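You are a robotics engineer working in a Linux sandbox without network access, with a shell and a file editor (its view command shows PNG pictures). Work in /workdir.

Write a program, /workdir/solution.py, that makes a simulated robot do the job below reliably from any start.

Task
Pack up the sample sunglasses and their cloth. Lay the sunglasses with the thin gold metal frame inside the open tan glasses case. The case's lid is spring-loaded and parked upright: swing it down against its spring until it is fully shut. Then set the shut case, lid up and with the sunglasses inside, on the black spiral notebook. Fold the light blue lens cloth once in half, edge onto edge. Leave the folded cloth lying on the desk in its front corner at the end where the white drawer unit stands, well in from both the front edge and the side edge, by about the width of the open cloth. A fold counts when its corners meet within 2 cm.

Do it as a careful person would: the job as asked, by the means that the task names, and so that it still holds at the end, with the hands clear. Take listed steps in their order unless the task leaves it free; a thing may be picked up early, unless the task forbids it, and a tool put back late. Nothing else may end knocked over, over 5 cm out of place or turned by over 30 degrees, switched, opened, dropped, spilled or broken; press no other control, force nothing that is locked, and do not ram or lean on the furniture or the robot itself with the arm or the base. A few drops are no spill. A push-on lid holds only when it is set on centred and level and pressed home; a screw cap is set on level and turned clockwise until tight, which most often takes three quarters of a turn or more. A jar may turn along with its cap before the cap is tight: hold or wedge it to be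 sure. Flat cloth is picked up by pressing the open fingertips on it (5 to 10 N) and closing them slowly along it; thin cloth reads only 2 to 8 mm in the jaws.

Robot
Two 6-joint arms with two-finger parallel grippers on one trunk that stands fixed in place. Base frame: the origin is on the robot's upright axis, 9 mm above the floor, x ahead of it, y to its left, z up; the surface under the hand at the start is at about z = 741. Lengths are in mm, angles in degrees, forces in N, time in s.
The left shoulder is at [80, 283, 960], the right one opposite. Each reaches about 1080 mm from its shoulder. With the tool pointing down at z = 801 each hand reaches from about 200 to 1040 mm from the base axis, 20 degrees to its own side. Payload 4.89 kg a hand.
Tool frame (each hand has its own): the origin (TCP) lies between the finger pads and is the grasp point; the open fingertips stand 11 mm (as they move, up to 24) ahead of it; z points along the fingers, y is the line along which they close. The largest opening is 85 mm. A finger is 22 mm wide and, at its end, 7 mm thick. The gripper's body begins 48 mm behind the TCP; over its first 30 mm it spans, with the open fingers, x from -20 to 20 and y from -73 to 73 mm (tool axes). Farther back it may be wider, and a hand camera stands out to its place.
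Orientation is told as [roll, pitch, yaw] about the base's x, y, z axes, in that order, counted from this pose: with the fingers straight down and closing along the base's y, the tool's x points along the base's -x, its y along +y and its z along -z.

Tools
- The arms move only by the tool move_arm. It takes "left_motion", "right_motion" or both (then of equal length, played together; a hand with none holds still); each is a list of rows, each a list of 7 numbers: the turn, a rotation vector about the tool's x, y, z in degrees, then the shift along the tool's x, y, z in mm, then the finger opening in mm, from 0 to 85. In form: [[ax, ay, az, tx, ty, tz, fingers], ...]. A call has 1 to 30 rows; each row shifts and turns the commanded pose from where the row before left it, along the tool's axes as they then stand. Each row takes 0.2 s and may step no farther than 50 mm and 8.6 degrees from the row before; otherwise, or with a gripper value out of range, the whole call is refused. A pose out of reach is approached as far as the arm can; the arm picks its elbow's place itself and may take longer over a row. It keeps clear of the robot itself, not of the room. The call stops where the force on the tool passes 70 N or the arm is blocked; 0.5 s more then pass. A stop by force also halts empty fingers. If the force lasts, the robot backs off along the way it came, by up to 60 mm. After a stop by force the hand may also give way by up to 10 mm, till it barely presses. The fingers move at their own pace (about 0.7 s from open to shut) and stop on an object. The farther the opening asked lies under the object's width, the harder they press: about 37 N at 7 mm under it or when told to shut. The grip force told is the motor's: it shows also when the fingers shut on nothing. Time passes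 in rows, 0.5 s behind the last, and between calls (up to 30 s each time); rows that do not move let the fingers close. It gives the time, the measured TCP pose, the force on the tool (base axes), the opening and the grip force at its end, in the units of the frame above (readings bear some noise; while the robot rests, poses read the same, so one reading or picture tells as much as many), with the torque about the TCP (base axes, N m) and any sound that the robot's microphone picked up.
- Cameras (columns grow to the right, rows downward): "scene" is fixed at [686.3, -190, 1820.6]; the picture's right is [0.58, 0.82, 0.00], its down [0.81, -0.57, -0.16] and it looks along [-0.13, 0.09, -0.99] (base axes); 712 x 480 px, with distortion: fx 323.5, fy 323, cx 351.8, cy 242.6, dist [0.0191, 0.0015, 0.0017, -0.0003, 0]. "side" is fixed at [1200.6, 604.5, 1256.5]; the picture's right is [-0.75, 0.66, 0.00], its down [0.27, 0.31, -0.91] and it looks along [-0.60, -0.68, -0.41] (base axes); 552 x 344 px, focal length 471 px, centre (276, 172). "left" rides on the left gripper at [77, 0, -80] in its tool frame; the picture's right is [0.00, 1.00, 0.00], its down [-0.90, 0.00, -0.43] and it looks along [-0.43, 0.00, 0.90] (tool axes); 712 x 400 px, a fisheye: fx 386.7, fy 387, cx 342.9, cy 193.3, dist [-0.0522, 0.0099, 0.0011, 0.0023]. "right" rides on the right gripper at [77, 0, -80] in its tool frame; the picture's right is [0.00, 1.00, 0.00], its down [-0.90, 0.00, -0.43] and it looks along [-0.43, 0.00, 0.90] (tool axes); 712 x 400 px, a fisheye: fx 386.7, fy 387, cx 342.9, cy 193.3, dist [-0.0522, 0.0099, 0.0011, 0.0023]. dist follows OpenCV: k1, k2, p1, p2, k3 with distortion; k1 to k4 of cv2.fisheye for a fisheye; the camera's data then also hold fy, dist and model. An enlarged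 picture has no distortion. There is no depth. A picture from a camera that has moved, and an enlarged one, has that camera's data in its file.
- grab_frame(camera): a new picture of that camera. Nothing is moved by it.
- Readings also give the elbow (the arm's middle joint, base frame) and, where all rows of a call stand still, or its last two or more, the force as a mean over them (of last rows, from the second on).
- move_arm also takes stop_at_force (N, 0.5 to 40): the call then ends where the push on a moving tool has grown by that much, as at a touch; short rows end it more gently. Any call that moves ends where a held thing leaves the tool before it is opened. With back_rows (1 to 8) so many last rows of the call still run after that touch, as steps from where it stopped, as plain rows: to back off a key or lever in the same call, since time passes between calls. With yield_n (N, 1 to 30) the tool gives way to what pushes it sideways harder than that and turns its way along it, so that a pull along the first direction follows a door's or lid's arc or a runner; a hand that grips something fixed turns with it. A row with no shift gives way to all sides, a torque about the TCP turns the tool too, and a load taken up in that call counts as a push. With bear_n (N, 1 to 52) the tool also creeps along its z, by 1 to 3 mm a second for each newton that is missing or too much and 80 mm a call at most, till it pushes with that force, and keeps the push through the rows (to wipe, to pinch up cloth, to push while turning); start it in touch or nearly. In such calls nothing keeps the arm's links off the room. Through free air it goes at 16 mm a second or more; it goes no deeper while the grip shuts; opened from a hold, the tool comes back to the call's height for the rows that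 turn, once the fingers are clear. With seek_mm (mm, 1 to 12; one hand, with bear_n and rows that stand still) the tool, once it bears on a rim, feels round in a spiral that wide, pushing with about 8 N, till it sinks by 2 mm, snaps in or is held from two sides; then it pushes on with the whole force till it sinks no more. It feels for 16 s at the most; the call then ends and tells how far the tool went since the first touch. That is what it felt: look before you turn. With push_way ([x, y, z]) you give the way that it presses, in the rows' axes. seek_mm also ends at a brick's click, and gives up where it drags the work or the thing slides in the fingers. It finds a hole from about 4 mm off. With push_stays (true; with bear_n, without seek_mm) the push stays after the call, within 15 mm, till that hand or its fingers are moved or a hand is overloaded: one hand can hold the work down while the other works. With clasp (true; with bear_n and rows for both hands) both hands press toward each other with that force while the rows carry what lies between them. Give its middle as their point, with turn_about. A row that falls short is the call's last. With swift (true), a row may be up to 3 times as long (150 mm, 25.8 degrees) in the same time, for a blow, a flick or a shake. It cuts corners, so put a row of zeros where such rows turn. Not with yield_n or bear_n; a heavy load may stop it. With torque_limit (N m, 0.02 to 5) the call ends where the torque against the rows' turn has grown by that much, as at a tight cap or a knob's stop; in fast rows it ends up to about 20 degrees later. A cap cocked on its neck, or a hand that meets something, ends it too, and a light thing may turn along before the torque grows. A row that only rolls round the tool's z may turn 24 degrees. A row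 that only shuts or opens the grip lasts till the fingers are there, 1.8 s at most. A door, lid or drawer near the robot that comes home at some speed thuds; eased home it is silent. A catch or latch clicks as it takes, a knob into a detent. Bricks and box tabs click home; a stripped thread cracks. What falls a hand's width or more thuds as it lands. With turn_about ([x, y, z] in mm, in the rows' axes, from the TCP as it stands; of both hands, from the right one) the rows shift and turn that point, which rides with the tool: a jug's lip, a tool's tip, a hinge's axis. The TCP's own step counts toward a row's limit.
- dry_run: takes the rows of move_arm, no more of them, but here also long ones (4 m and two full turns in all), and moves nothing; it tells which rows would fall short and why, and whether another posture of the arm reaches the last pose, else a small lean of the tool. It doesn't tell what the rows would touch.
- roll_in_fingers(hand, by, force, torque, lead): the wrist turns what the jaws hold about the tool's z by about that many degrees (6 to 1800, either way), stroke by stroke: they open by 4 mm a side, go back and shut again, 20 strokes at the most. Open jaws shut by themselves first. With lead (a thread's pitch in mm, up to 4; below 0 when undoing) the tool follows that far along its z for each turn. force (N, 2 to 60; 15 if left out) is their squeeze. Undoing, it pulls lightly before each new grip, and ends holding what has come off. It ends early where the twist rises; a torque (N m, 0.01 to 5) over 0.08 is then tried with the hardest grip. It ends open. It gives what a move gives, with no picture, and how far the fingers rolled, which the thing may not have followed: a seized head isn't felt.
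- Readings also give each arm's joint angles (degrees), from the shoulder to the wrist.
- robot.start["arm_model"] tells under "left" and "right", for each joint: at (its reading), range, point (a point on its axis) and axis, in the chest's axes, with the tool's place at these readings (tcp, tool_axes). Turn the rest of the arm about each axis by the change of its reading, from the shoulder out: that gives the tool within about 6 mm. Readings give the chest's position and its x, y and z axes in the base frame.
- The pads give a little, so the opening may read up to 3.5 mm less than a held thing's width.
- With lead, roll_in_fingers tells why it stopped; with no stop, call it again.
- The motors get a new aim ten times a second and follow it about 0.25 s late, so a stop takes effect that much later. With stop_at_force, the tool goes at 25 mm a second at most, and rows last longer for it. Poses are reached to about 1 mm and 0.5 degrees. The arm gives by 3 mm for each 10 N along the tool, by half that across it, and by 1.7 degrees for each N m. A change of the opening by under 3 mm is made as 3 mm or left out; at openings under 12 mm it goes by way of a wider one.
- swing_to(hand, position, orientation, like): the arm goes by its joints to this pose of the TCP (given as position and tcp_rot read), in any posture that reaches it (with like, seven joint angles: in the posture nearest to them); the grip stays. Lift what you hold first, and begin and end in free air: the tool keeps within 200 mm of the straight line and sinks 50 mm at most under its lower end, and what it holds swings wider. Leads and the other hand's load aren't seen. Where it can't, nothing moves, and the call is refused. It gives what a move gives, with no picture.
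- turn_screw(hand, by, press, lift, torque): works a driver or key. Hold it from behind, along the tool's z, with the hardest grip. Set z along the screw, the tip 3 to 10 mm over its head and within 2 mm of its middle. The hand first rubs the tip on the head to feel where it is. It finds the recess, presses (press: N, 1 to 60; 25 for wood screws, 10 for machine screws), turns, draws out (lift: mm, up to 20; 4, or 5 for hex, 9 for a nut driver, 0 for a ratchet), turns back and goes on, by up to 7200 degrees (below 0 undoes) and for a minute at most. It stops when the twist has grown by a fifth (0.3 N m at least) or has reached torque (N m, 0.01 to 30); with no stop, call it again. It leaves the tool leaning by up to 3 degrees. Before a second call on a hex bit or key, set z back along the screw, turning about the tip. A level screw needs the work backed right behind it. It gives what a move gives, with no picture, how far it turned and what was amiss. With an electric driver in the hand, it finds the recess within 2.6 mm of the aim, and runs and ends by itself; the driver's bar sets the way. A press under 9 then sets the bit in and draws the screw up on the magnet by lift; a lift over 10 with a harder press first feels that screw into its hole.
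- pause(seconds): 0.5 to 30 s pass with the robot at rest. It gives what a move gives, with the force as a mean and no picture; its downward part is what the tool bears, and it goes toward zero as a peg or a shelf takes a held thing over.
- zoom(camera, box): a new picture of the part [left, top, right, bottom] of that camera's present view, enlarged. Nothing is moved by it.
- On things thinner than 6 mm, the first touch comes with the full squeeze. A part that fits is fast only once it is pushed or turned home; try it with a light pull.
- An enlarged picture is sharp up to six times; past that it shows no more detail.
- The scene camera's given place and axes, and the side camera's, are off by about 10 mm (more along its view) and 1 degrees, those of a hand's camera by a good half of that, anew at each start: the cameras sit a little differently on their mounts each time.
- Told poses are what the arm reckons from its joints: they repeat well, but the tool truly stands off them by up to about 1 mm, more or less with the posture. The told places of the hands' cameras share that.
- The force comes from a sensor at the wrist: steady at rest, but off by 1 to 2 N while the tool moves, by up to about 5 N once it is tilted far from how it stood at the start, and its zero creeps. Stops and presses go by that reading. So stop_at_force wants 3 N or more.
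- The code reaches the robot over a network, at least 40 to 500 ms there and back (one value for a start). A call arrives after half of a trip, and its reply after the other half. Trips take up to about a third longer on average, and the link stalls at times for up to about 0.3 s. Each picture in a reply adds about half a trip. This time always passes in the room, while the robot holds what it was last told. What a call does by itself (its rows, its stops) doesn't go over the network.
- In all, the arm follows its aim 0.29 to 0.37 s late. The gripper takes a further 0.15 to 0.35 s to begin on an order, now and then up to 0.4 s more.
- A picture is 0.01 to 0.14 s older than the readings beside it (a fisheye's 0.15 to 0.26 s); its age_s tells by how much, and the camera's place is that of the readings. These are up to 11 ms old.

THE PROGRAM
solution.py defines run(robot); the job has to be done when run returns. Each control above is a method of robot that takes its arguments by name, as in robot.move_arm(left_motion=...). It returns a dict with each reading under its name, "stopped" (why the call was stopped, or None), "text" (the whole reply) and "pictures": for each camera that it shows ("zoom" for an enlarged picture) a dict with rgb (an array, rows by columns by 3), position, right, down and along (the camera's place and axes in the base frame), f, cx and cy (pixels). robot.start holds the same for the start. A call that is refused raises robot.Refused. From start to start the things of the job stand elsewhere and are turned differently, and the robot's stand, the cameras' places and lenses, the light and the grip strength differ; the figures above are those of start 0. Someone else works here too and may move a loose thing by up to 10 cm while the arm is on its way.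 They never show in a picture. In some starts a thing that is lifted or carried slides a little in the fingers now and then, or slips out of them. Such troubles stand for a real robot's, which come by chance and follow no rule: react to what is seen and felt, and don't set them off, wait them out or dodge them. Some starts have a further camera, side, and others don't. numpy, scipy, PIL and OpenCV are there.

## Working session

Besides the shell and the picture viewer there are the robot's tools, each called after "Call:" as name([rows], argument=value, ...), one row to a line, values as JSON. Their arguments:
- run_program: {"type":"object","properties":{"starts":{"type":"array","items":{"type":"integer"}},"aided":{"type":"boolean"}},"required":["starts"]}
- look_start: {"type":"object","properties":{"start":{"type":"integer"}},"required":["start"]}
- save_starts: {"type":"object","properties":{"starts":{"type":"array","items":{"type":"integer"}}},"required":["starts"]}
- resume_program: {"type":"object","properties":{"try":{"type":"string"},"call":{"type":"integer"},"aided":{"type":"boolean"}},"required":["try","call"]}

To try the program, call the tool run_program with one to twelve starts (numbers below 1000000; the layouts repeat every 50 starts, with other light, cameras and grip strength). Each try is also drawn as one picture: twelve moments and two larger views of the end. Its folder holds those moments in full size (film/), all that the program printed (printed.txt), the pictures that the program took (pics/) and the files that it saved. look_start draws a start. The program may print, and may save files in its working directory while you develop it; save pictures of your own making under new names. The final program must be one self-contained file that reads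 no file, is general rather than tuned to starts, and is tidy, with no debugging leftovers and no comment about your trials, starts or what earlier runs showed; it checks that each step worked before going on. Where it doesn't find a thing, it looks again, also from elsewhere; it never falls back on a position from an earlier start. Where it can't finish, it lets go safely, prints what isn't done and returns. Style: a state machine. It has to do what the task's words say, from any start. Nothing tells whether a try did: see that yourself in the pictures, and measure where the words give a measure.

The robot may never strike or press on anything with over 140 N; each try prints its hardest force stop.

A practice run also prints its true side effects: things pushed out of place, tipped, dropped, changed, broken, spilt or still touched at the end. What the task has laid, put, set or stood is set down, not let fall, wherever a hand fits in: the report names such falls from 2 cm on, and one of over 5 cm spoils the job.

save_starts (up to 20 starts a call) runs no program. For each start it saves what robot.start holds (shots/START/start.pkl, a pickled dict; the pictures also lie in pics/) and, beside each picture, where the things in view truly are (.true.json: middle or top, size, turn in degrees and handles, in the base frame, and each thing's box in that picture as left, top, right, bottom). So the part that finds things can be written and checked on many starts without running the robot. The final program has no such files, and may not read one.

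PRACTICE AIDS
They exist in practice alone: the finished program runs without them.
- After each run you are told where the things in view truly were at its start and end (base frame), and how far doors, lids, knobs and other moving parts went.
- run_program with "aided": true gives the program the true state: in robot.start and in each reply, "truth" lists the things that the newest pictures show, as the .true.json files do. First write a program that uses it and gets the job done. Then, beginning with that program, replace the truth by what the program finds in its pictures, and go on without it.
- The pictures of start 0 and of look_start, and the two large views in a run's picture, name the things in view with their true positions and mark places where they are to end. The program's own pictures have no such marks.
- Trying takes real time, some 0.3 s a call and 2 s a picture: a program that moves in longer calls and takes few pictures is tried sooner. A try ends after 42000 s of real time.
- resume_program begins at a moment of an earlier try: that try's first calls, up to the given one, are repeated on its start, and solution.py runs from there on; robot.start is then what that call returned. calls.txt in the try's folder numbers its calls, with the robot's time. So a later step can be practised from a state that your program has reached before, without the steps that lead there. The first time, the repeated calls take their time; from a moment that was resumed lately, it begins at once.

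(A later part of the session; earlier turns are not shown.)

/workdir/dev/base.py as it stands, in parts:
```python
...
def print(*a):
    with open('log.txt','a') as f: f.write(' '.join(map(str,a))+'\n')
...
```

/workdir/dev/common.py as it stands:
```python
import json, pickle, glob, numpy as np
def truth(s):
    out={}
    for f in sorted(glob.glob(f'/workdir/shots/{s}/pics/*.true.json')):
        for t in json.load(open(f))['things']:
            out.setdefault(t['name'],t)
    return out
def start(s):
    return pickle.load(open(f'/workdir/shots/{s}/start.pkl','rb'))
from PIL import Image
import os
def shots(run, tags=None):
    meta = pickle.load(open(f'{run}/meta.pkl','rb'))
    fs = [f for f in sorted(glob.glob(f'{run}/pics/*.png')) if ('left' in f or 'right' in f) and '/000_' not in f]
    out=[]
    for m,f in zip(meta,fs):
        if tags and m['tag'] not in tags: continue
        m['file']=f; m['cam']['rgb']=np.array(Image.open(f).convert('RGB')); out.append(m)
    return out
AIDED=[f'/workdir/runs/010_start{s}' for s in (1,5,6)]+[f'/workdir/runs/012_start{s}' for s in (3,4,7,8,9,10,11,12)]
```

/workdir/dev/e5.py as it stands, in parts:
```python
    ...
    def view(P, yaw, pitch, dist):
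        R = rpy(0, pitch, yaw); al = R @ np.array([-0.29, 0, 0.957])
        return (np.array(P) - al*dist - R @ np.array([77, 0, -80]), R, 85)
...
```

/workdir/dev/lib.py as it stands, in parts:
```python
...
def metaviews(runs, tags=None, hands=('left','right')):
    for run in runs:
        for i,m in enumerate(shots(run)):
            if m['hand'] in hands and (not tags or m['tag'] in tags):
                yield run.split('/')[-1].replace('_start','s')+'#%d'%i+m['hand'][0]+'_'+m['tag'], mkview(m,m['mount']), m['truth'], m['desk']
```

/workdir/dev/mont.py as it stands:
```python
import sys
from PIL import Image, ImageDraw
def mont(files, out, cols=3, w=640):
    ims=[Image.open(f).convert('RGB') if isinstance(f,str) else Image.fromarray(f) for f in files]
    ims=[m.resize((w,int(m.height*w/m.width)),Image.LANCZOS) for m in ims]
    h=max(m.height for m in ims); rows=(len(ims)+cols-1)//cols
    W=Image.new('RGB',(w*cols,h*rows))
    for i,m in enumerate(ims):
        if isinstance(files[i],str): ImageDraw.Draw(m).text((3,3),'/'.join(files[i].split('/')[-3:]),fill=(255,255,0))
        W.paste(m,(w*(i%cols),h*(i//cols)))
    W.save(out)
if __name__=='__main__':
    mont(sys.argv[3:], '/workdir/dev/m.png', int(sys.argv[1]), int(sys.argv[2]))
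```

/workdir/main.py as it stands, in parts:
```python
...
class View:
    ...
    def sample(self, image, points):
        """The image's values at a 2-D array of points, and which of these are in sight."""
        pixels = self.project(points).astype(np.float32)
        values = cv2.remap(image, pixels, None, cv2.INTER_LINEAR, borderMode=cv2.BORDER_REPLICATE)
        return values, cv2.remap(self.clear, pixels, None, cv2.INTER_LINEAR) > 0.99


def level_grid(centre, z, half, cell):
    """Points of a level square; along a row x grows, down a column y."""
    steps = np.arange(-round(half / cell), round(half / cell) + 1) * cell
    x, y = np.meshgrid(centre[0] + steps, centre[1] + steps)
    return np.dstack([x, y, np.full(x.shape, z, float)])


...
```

View /workdir/dev/m.png

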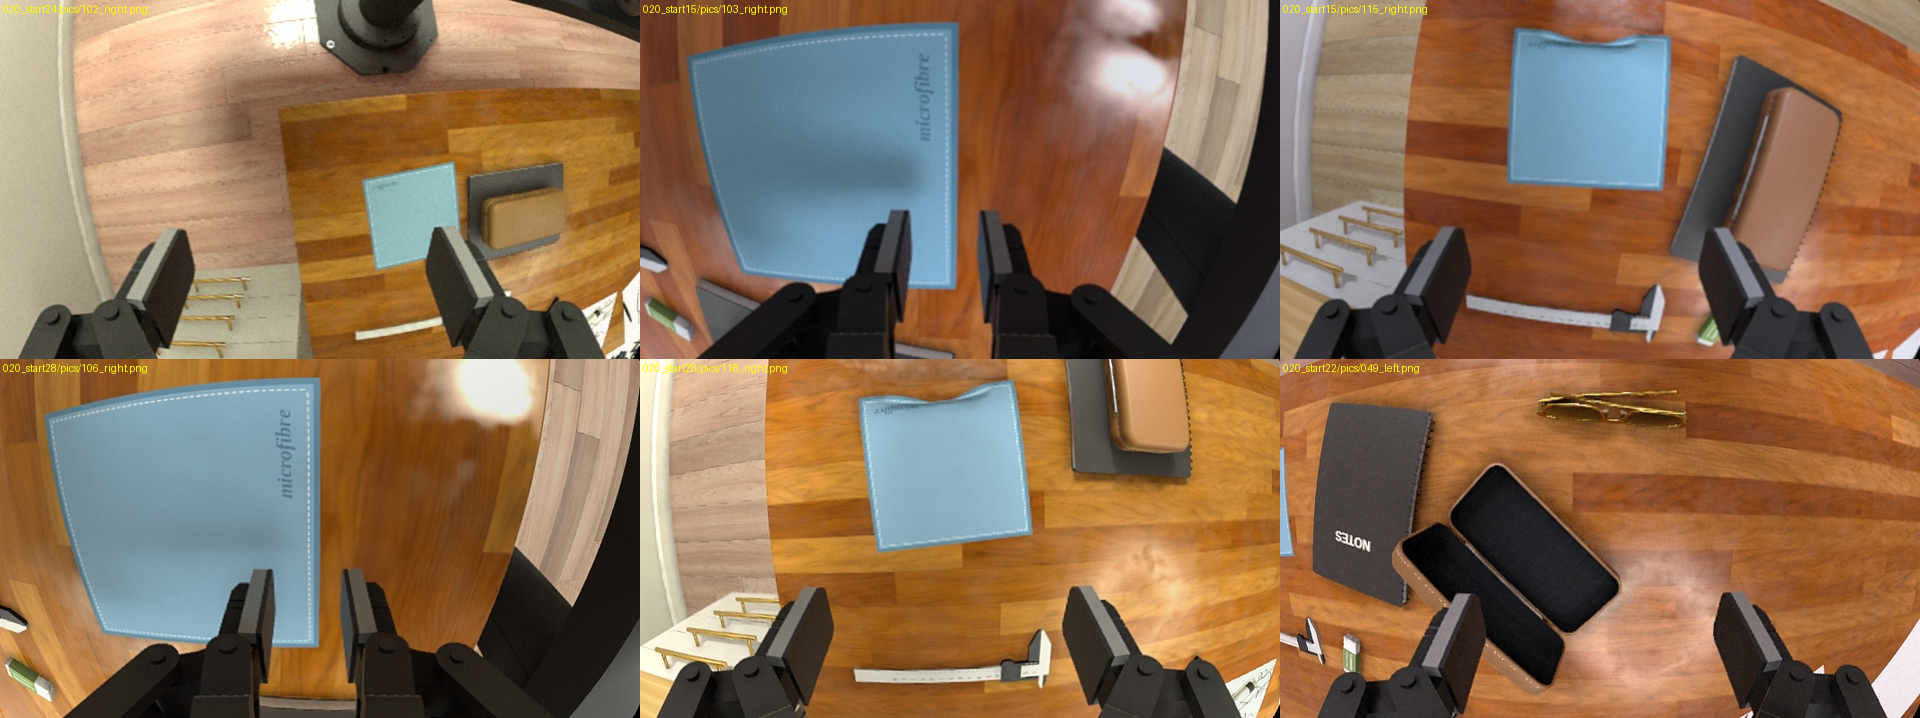

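```bash
cd /workdir && for s in 16 17; do echo == $s; awk '/STATE lay_glasses/{f=1} /STATE shut_lid/{f=0} f' runs/020_start$s/log.txt | grep -v "pic\|open 85\|open case" | cut -c1-150; done;  echo == 16 case; awk '/STATE take_case/{f=1} /STATE release/{f=0} f' runs/020_start16/log.txt | grep -v "pic" | cut -c1-150; cd dev; python3 - <<'E'
from lib import *
a=[]
for s in (16,17):
    a+=[np.array(Image.open(m['file']).crop((200,20,500,240))) for m in shots(f'/workdir/runs/020_start{s}',['check_open_case'])][-3:]
mont(a,'m.png',3,600)
E
```

```text
== 16
STATE lay_glasses desk 754.9 100 Hold(yaw=np.float64(-57.518893738266456), roll=0, pitch=0, lens=-1, away=-1)
  66.0 l [546.3, 442.9, 820.4] [-9.6, 0.1, 29.9] F [0.3, -0.3, 0.0] open 34.4 16.4  
      MOVED gold sunglasses [378. 227. 807.] [574. 455. 809.] -150.0 11 
  67.0 l [546.3, 442.9, 820.4] [-9.6, 0.1, 29.9] F [0.1, -0.2, -0.1] open 34.4 16.6  
      INHAND gold sunglasses [-30.1  -1.4  11.7] 0 11
   fit 54 moved [-0.9 -0.5] -0.2 score 0.94
  68.2 l [546.4, 443.2, 816.2] [-10.3, -0.2, 29.9] F [0.2, -0.6, 0.4] open 34.4 15.8  
      MOVED gold sunglasses [574. 455. 809.] [574. 456. 805.] -150.0 11 
  72.4 l [549.3, 438.3, 785.4] [-10.3, -0.2, 29.4] F [0.2, -1.0, 0.6] open 34.4 16.4 {'stop_at_force': 3} stopped in row 18 (left hand): the force on 
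      MOVED gold sunglasses [574. 456. 805.] [577. 450. 775.] -151.0 11 
STATE free_left_hand desk 754.9 100 
  74.4 l [549.4, 438.3, 785.4] [-10.1, 0.3, 29.4] F [0.3, -0.8, 0.4] open 44.5 0.1  
  76.3 l [546.7, 444.1, 819.9] [-10.1, 0.2, 29.4] F [0.6, -0.8, 0.5] open 44.5 0.1  
  77.7 l [541.7, 452.1, 869.1] [-10.2, 0.1, 29.5] F [0.1, -0.4, -0.3] open 44.5 0.1  
STATE check_open_case desk 754.9 100 
  78.8 l [542.5, 451.7, 904.9] [-10.1, 0.1, 29.4] F [0.8, -0.4, -0.1] open 44.5 0.0  
   find gold sunglasses None
STATE take_glasses desk 754.9 100 
   find gold sunglasses None
   find gold sunglasses None
   find gold sunglasses None
   find gold sunglasses [576.7 447.8 754.9] -156.0 score 0.67 err [ 1.6  2.8 -1. ]
   find gold sunglasses [572.9 445.1 764.9] -155.2 score 0.71 err [ 6.3  3.6 -0.2]
   find gold sunglasses [569.5 442.6 774.9] -154.6 score 0.75 err [10.3  4.5  0.4]
   find gold sunglasses [578.3 450.7 754.9] -154.2 score 0.66 err [-1.1  0.8  0.8]
   find gold sunglasses [578.3 450.2 764.9] -153.5 score 0.76 err [-0.8  1.3  1.5]
   find gold sunglasses None
  92.4 l [545.8, 450.7, 919.4] [-15.9, 0.2, 26.1] F [0.7, -0.8, 0.9] open 54.4 0.1  
   find gold sunglasses [579.  452.1 754.9] -156.3 score 0.65 err [-2.2 -0.1 -1.3]
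   find gold sunglasses [573.1 452.6 764.9] -157.4 score 0.75 err [ 2.9 -3.1 -2.4]
   find gold sunglasses [569.  449.7 774.9] -155.1 score 0.75 err [ 7.8 -2.2 -0.1]
  97.6 l [540.2, 455.6, 834.4] [-16.1, -0.3, 22.9] F [0.1, -0.9, 0.9] open 54.4 0.1 {'stop_at_force': 6} 
   find gold sunglasses [587.8 455.6 754.9] -161.8 score 0.76 err [-11.7   0.4  -6.8]
   find gold sunglasses None
   find gold sunglasses None
  99.4 l [555.8, 460.7, 823.5] [-15.9, 0.2, 18.3] F [0.2, -0.8, 0.8] open 54.4 0.1  
  102.5 l [557.5, 455.1, 803.9] [-15.8, 0.1, 18.3] F [0.3, -0.7, 1.9] open 54.4 0.3 {'stop_at_force': 3} stopped in row 12 (left hand): the force on t
  103.9 l [555.7, 461.9, 824.0] [-15.9, 0.1, 18.3] F [0.2, -0.7, 0.7] open 54.4 0.0  
STATE check_open_case desk 754.9 100 
  105.5 l [555.2, 461.7, 904.9] [-15.9, 0.1, 18.4] F [0.7, -0.4, 0.5] open 54.4 0.1  
   find gold sunglasses None
STATE take_glasses desk 754.9 100 
   find gold sunglasses [578.5 451.1 754.9] -155.2 score 0.64 err [-0.5  0.2 -0.2]
   find gold sunglasses [579.  450.8 764.9] -156.6 score 0.86 err [-0.8  0.6 -1.6]
  112.8 l [538.2, 442.5, 919.3] [-10.2, -12.1, 23.7] F [0.3, -1.5, 0.3] open 54.4 0.0  
   find gold sunglasses [572.5 418.7 754.9] 25.8 score 0.53 err [18.6 26.9  0.8]
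   find gold sunglasses [571.9 451.5 764.9] -149.4 score 0.79 err [ 5.3 -3.   5.6]
   find gold sunglasses [567.9 447.3 774.9] -155.7 score 0.82 err [10.7 -0.9 -0.7]
  118.1 l [532.4, 439.4, 832.9] [-9.6, -11.8, 30.6] F [0.1, -0.9, 0.3] open 54.4 0.1 {'stop_at_force': 6} 
   find gold sunglasses None
   find gold sunglasses None
   find gold sunglasses None
STATE check_open_case desk 754.9 100 
  120.0 l [531.9, 439.3, 905.1] [-9.6, -11.8, 30.7] F [0.3, -1.1, -0.4] open 54.4 0.2  
   find gold sunglasses [578.7 450.8 757.9] -156.1 score 0.84 err [-0.5  0.4 -1.1]
== 17
STATE lay_glasses desk 753.0 100 Hold(yaw=np.float64(-7.782505838221596), roll=0, pitch=0, lens=-1, away=-1)
  68.4 l [471.0, 304.5, 818.3] [-9.9, 0.0, 25.8] F [-0.6, 0.5, -0.1] open 34.4 15.5  
      MOVED gold sunglasses [395. 519. 805.] [499. 315. 807.] -154.0 11 
      INHAND gold sunglasses [-29.8  -0.7  11.6] 0 11
   fit 55 moved [ 0.6 -0.7] -0.1 score 0.94
  70.1 l [470.8, 303.3, 814.8] [-9.9, 0.0, 25.8] F [-0.4, 0.3, -0.4] open 34.4 15.7  
      MOVED gold sunglasses [499. 315. 807.] [499. 314. 804.] -154.0 11 
  74.6 l [473.5, 298.6, 783.6] [-9.9, -0.1, 25.8] F [-0.4, 0.0, 0.0] open 34.4 15.4 {'stop_at_force': 3} stopped in row 19 (left hand): the force on t
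      MOVED gold sunglasses [499. 314. 804.] [501. 309. 773.] -154.0 11 
STATE free_left_hand desk 753.0 100 
  76.8 l [473.5, 298.6, 783.7] [-9.9, -0.1, 25.8] F [-0.4, 0.1, 0.2] open 44.4 0.0  
  79.0 l [470.2, 304.3, 818.0] [-9.9, -0.1, 25.8] F [-0.5, -0.1, -0.5] open 44.4 0.0  
  80.5 l [466.1, 311.9, 866.9] [-10.1, -0.2, 25.9] F [-0.6, 0.1, -0.6] open 44.4 0.1  
STATE check_open_case desk 753.0 100 
  81.9 l [466.3, 312.2, 903.4] [-10.0, -0.3, 25.8] F [-0.4, 0.3, -0.5] open 44.4 0.1  
   find gold sunglasses None
STATE take_glasses desk 753.0 100 
   find gold sunglasses [501.2 309.4 753. ] -157.7 score 0.86 err [0.1 0.6 0.3]
  90.4 l [467.5, 312.0, 907.2] [-15.8, -0.1, 22.2] F [-0.3, 0.2, 0.0] open 54.4 0.0  
   find gold sunglasses [501.6 311.6 753. ] -160.2 score 0.68 err [-1.1 -1.3 -2.2]
   find gold sunglasses [495.8 309.6 763. ] -158.1 score 0.75 err [ 4.9 -1.5 -0.1]
   find gold sunglasses [490.2 308.8 773. ] -158.5 score 0.68 err [10.4 -2.9 -0.5]
  96.1 l [468.6, 315.5, 821.7] [-16.0, 0.2, 20.0] F [-0.4, 0.2, 0.4] open 54.4 0.2 {'stop_at_force': 6} 
   find gold sunglasses [510.1 314.9 753. ] -165.1 score 0.71 err [-10.3  -1.1  -7.1]
   find gold sunglasses [497.2 311.7 763. ] -162.5 score 0.81 err [ 2.9 -3.  -4.5]
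  98.2 l [466.0, 317.9, 831.6] [-16.1, 0.1, 17.5] F [-0.6, 0.1, -0.7] open 54.4 0.0  
  102.6 l [468.0, 309.5, 802.2] [-16.0, 0.1, 17.5] F [-0.6, 0.7, 0.9] open 54.4 0.6 {'stop_at_force': 3} stopped in row 18 (left hand): the force on t
  103.7 l [467.8, 310.2, 803.4] [-16.1, 0.1, 17.5] F [-0.6, 0.4, -0.5] open 54.4 0.0  
  106.7 l [467.8, 310.3, 803.4] [-16.1, 0.1, 17.5] F [-0.4, 0.4, -0.5] open 32.4 0.1  
      INHAND gold sunglasses [-31.6  -0.9  33.9] 4 1
      INHAND gold sunglasses [-31.6  -0.9  33.9] 4 1
STATE free_left_hand desk 753.0 100 
  108.8 l [467.7, 310.3, 803.4] [-16.1, 0.1, 17.5] F [-0.4, 0.3, -0.6] open 44.4 0.0  
  111.0 l [464.1, 319.2, 836.8] [-16.1, 0.1, 17.5] F [-0.4, 0.1, -0.6] open 44.4 0.0  
  112.5 l [460.1, 332.3, 884.8] [-16.2, -0.1, 17.5] F [-0.3, 0.1, -0.9] open 44.4 0.0  
STATE check_open_case desk 753.0 100 
  113.7 l [460.3, 332.1, 903.0] [-16.1, -0.1, 17.5] F [-0.2, -0.1, -0.4] open 44.4 0.0  
   find gold sunglasses None
STATE take_glasses desk 753.0 100 
   find gold sunglasses [501.5 309.4 753. ] -158.6 score 0.80 err [-0.3  0.8 -0.6]
   find gold sunglasses None
   find gold sunglasses [501.4 308.7 773. ] -157.7 score 0.94 err [0.2 1.4 0.3]
  122.6 l [468.5, 311.7, 926.5] [-15.9, 0.2, 22.3] F [-0.3, 0.1, 0.0] open 54.4 0.1  
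   find gold sunglasses [500.6 311.5 753. ] -160.4 score 0.78 err [-0.2 -1.6 -2.4]
   find gold sunglasses [495.3 309.9 763. ] -157.5 score 0.79 err [ 5.4 -2.   0.5]
   find gold sunglasses [491.5 308.9 773. ] -158.2 score 0.75 err [ 9.2 -2.5 -0.2]
  129.0 l [468.8, 315.6, 823.0] [-15.9, 0.3, 19.4] F [-0.4, 0.4, 0.1] open 54.4 0.1 {'stop_at_force': 6} 
   find gold sunglasses [509.7 314.1 753. ] -164.8 score 0.71 err [-9.6 -0.5 -6.8]
   find gold sunglasses [497.3 312.  763. ] -162.8 score 0.84 err [ 2.7 -3.2 -4.8]
  130.8 l [464.5, 318.3, 831.3] [-16.0, -0.2, 17.6] F [-0.6, 0.0, -0.3] open 54.4 0.0  
  135.2 l [467.6, 309.7, 801.9] [-15.9, -0.2, 17.2] F [0.0, 0.5, 0.8] open 54.4 0.1 {'stop_at_force': 3} stopped in row 17 (left hand): the force on t
  136.3 l [467.5, 309.8, 803.0] [-16.0, -0.2, 17.2] F [-0.5, 0.3, -0.5] open 54.4 0.0  
  139.6 l [467.5, 309.8, 803.0] [-16.0, -0.2, 17.2] F [-0.4, 0.2, -0.4] open 32.4 0.1  
      INHAND gold sunglasses [-31.9  -0.5  33.5] 5 1
      INHAND gold sunglasses [-31.9  -0.5  33.5] 5 1
STATE free_left_hand desk 753.0 100 
  141.8 l [467.5, 309.8, 803.0] [-16.0, -0.2, 17.2] F [-0.5, 0.2, -0.5] open 44.4 0.2  
  143.9 l [464.8, 319.8, 836.5] [-16.0, -0.2, 17.2] F [-0.4, -0.1, -0.8] open 44.4 0.1  
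  145.5 l [460.6, 333.1, 884.7] [-16.2, 0.1, 17.3] F [-0.4, 0.3, -0.5] open 44.4 0.2  
STATE check_open_case desk 753.0 100 
  146.6 l [460.3, 333.2, 903.4] [-16.1, 0.1, 17.3] F [-0.8, 0.2, -0.6] open 44.4 0.0  
   find gold sunglasses [501.8 309.2 756. ] -158.1 score 0.89 err [-0.4  1.  -0.1]
== 16 case
STATE take_case desk 754.9 100 
  158.1 r [528.9, -218.4, 1086.8] [0.0, -25.0, 89.8] F [0.1, -1.2, -1.5] open 85.1 0.1  
  160.3 l [582.5, 441.0, 919.8] [0.3, -0.1, 30.4] F [0.2, -0.1, 0.4] open 85.1 0.1  
   find shut case [581.1 441.5 754.9] 30.6 score 0.86 err [-0.7  0.9 -0.4]
  162.5 l [580.8, 441.2, 834.4] [-0.3, -0.1, 30.3] F [-0.1, -0.2, -0.2] open 85.1 0.0  
   find shut case [583.7 443.8 754.9] 30.5 score 0.97 err [-4.1  0.3 -0.5]
  164.0 l [583.5, 444.4, 819.4] [-0.1, 0.3, 30.9] F [-0.1, -0.4, -0.1] open 85.1 0.1  
  167.5 l [584.0, 444.2, 778.9] [0.1, -0.3, 30.3] F [0.0, -0.1, 0.0] open 85.1 0.1 {'stop_at_force': 5} 
  169.5 l [584.0, 444.2, 779.0] [0.1, -0.3, 30.3] F [0.2, 0.2, 0.2] open 77.1 23.1  
      INHAND tan glasses case [ 4.6  0.1 14. ] 1 0
  171.2 l [583.7, 444.2, 809.7] [0.2, -0.3, 30.3] F [-0.2, 0.3, 0.9] open 76.0 3.7  
      MOVED gold sunglasses [584. 439. 773.] [582. 443. 773.] -149.0 1 
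      INHAND tan glasses case [ 4.5 -0.2 44.7] -0 0
STATE take_case desk 754.9 100 
  185.8 r [528.9, -218.9, 1086.6] [0.1, -25.0, 90.3] F [-0.2, -1.2, -1.2] open 85.1 0.2  
  187.9 l [581.9, 441.5, 919.4] [-0.2, -0.2, 29.8] F [0.2, 0.1, 0.2] open 85.1 0.1  
   find shut case [581.  442.8 754.9] 30.6 score 0.83 err [-0.8  0.6  0.6]
  190.2 l [580.8, 443.1, 834.4] [0.3, -0.2, 30.8] F [0.2, 0.1, -0.1] open 85.1 0.1  
   find shut case [582.5 444.1 754.9] 30.4 score 0.91 err [-2.7  0.3  0.4]
  191.7 l [583.0, 444.3, 818.9] [-0.1, 0.0, 30.3] F [0.2, 0.1, 0.1] open 85.1 0.0  
  195.2 l [582.5, 444.2, 779.9] [-0.1, 0.0, 30.4] F [0.3, -0.1, 0.2] open 85.1 0.0 {'stop_at_force': 5} 
  197.5 l [582.6, 444.2, 780.1] [-0.1, 0.0, 30.4] F [0.5, 0.1, 0.5] open 76.8 22.0  
      INHAND tan glasses case [ 3.4 -0.6 15.1] -0 0
  199.2 l [582.6, 443.8, 808.7] [0.1, 0.4, 30.4] F [0.4, 0.1, -1.3] open 76.8 22.7  
      MOVED gold sunglasses [582. 443. 773.] [582. 443. 802.] -149.0 1 
      MOVED tan case lid [580. 442. 791.] [580. 442. 820.] None None -0.0
      MOVED tan glasses case [580. 442. 765.] [580. 442. 794.] -150.0 0 
      INHAND tan glasses case [ 3.1 -0.3 14.7] -0 0
STATE set_case desk 754.9 100 
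  204.8 l [529.7, 12.1, 809.0] [-0.3, -0.4, 34.7] F [-0.2, 0.1, -1.0] open 76.8 22.5  
      MOVED gold sunglasses [582. 443. 802.] [529.  11. 802.] -145.0 2 
      MOVED tan case lid [580. 442. 820.] [527.  10. 820.] None None 0.0
      MOVED tan glasses case [580. 442. 794.] [527.  10. 794.] -145.0 0 
      INHAND tan glasses case [ 3.5 -0.1 15. ] 0 0
   find notebook [531.2   2.3 754.9] 35.4 score 0.74 err [ -3.2 -12.    0.4]
  208.1 l [529.9, 12.0, 792.9] [-0.1, -0.1, 34.7] F [0.2, -0.5, 0.1] open 76.8 22.7 {'stop_at_force': 6} stopped in row 12 (left hand): the force on t
      MOVED gold sunglasses [529.  11. 802.] [529.  12. 786.] -145.0 1 
      MOVED tan case lid [527.  10. 820.] [527.  10. 804.] None None -0.0
      MOVED tan glasses case [527.  10. 794.] [527.  10. 778.] -145.0 0 
```

View /workdir/dev/m.png

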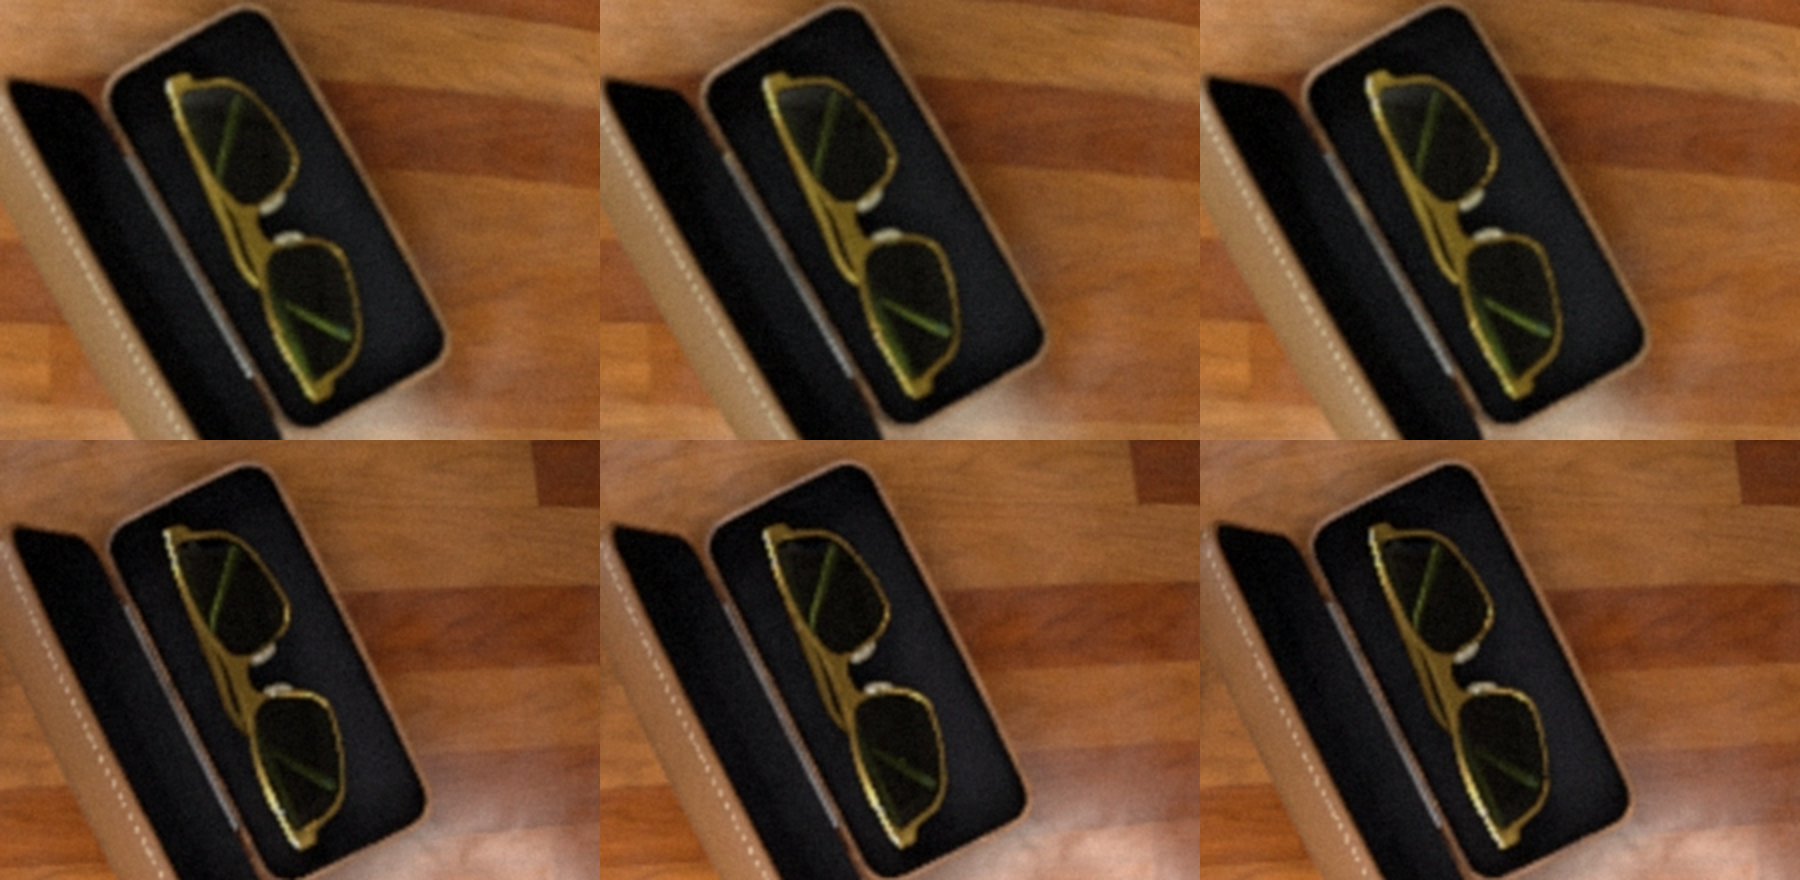

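```bash
cd /workdir/dev; cat > t11.py <<'E'
from lib import *
def gold(view):
    rgb=view.soft; r,g,b=cv2.split(rgb)
    wood=(r>1.15*g)&(r>1.6*b)&(r>70); u=np.median(rgb[wood],0)
    hue=(u[1]-u[2])/(u[0]-u[2])
    y=((g-b)-(hue+0.05)*(r-b))/u[0]
    y=np.maximum(y,0)
    return cv2.morphologyEx(y,cv2.MORPH_TOPHAT,np.ones((25,25)))
if __name__=='__main__':
    V=[]
    V+=list(metaviews(['/workdir/runs/020_start22'],['take_glasses']))[3:5]
    V+=list(metaviews(['/workdir/runs/015_start34'],['check_open_case']))[1:]
    for s in (24,28,15,17,19,21): 
        V+=list(metaviews([f'/workdir/runs/020_start{s}'],['take_glasses']))[:1]
    for s in (24,28,15):
        V+=list(metaviews([f'/workdir/runs/020_start{s}'],['check_open_case']))[-1:]
    ims=[]
    for n,v,T,z in V:
        c=np.array(T['gold sunglasses']['centre']); g=level_grid(c,c[2],110,.7)
        ims+=[v.sample(v.rgb,g)[0].astype(np.uint8), cv2.applyColorMap((np.clip(v.sample(gold(v),g)[0]/.2,0,1)*255).astype(np.uint8),cv2.COLORMAP_TURBO)[...,::-1].copy()]
    mont(ims,'m.png',6,315)
E
python3 t11.py; python3 - <<'E'
from lib import *
m=shots('/workdir/runs/020_start22')[-1]
for k,t in m['truth'].items():
    if 'gold' in k: print(t)
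m=shots('/workdir/runs/020_start22')[8]
for k,t in m['truth'].items():
    if 'gold' in k or 'tan' in k: print(t)
E
```

```text
{'name': 'gold sunglasses', 'centre': [390.0, 342.0, 771.0], 'size': [141.0, 36.0, 19.0], 'yaw': -94.0, 'tilt': 99, 'foot_top_z': [751.0, 790.0]}
{'name': 'gold sunglasses inner arm', 'centre': [380.0, 355.0, 761.0], 'handles': [[375.0, 318.0, 758.0]], 'moves': 'turns', 'axis': [-0.15, 0.01, -0.99], 'pivot': [386.0, 411.0, 758.0], 'now': -0.0, 'shut_open': [0.0, 86.0]}
{'name': 'gold sunglasses outer arm', 'centre': [370.0, 330.0, 760.0], 'handles': [[368.0, 366.0, 760.0]], 'moves': 'turns', 'axis': [0.15, -0.01, 0.99], 'pivot': [375.0, 273.0, 758.0], 'now': 5.2, 'shut_open': [0.0, 86.0]}
{'name': 'gold sunglasses', 'centre': [376.0, 379.0, 768.0], 'size': [141.0, 36.0, 19.0], 'yaw': -95.0, 'tilt': 1, 'foot_top_z': [757.0, 780.0]}
{'name': 'tan case', 'top': [514.0, 268.0, 754.0], 'size': [160.0, 70.0], 'yaw': -136.0}
{'name': 'tan case lid', 'centre': [556.0, 224.0, 810.0], 'handles': [[553.0, 228.0, 850.0]], 'moves': 'turns', 'axis': [0.72, 0.7, 0.0], 'pivot': [541.0, 239.0, 774.0], 'now': 100.0, 'shut_open': [0.0, 100.0]}
{'name': 'tan glasses case', 'centre': [514.0, 268.0, 763.0], 'size': [167.0, 77.0, 22.0], 'yaw': -136.0, 'tilt': 0, 'foot_top_z': [752.0, 774.0]}
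{'name': 'gold sunglasses inner arm', 'centre': [389.0, 391.0, 759.0], 'handles': [[389.0, 354.0, 757.0]], 'moves': 'turns', 'axis': [1.0, -0.08, 0.01], 'pivot': [396.0, 447.0, 762.0], 'now': -0.0, 'shut_open': [0.0, 86.0]}
{'name': 'gold sunglasses outer arm', 'centre': [389.0, 366.0, 755.0], 'handles': [[393.0, 402.0, 753.0]], 'moves': 'turns', 'axis': [-1.0, 0.08, -0.01], 'pivot': [385.0, 310.0, 759.0], 'now': 1.2, 'shut_open': [0.0, 86.0]}
```

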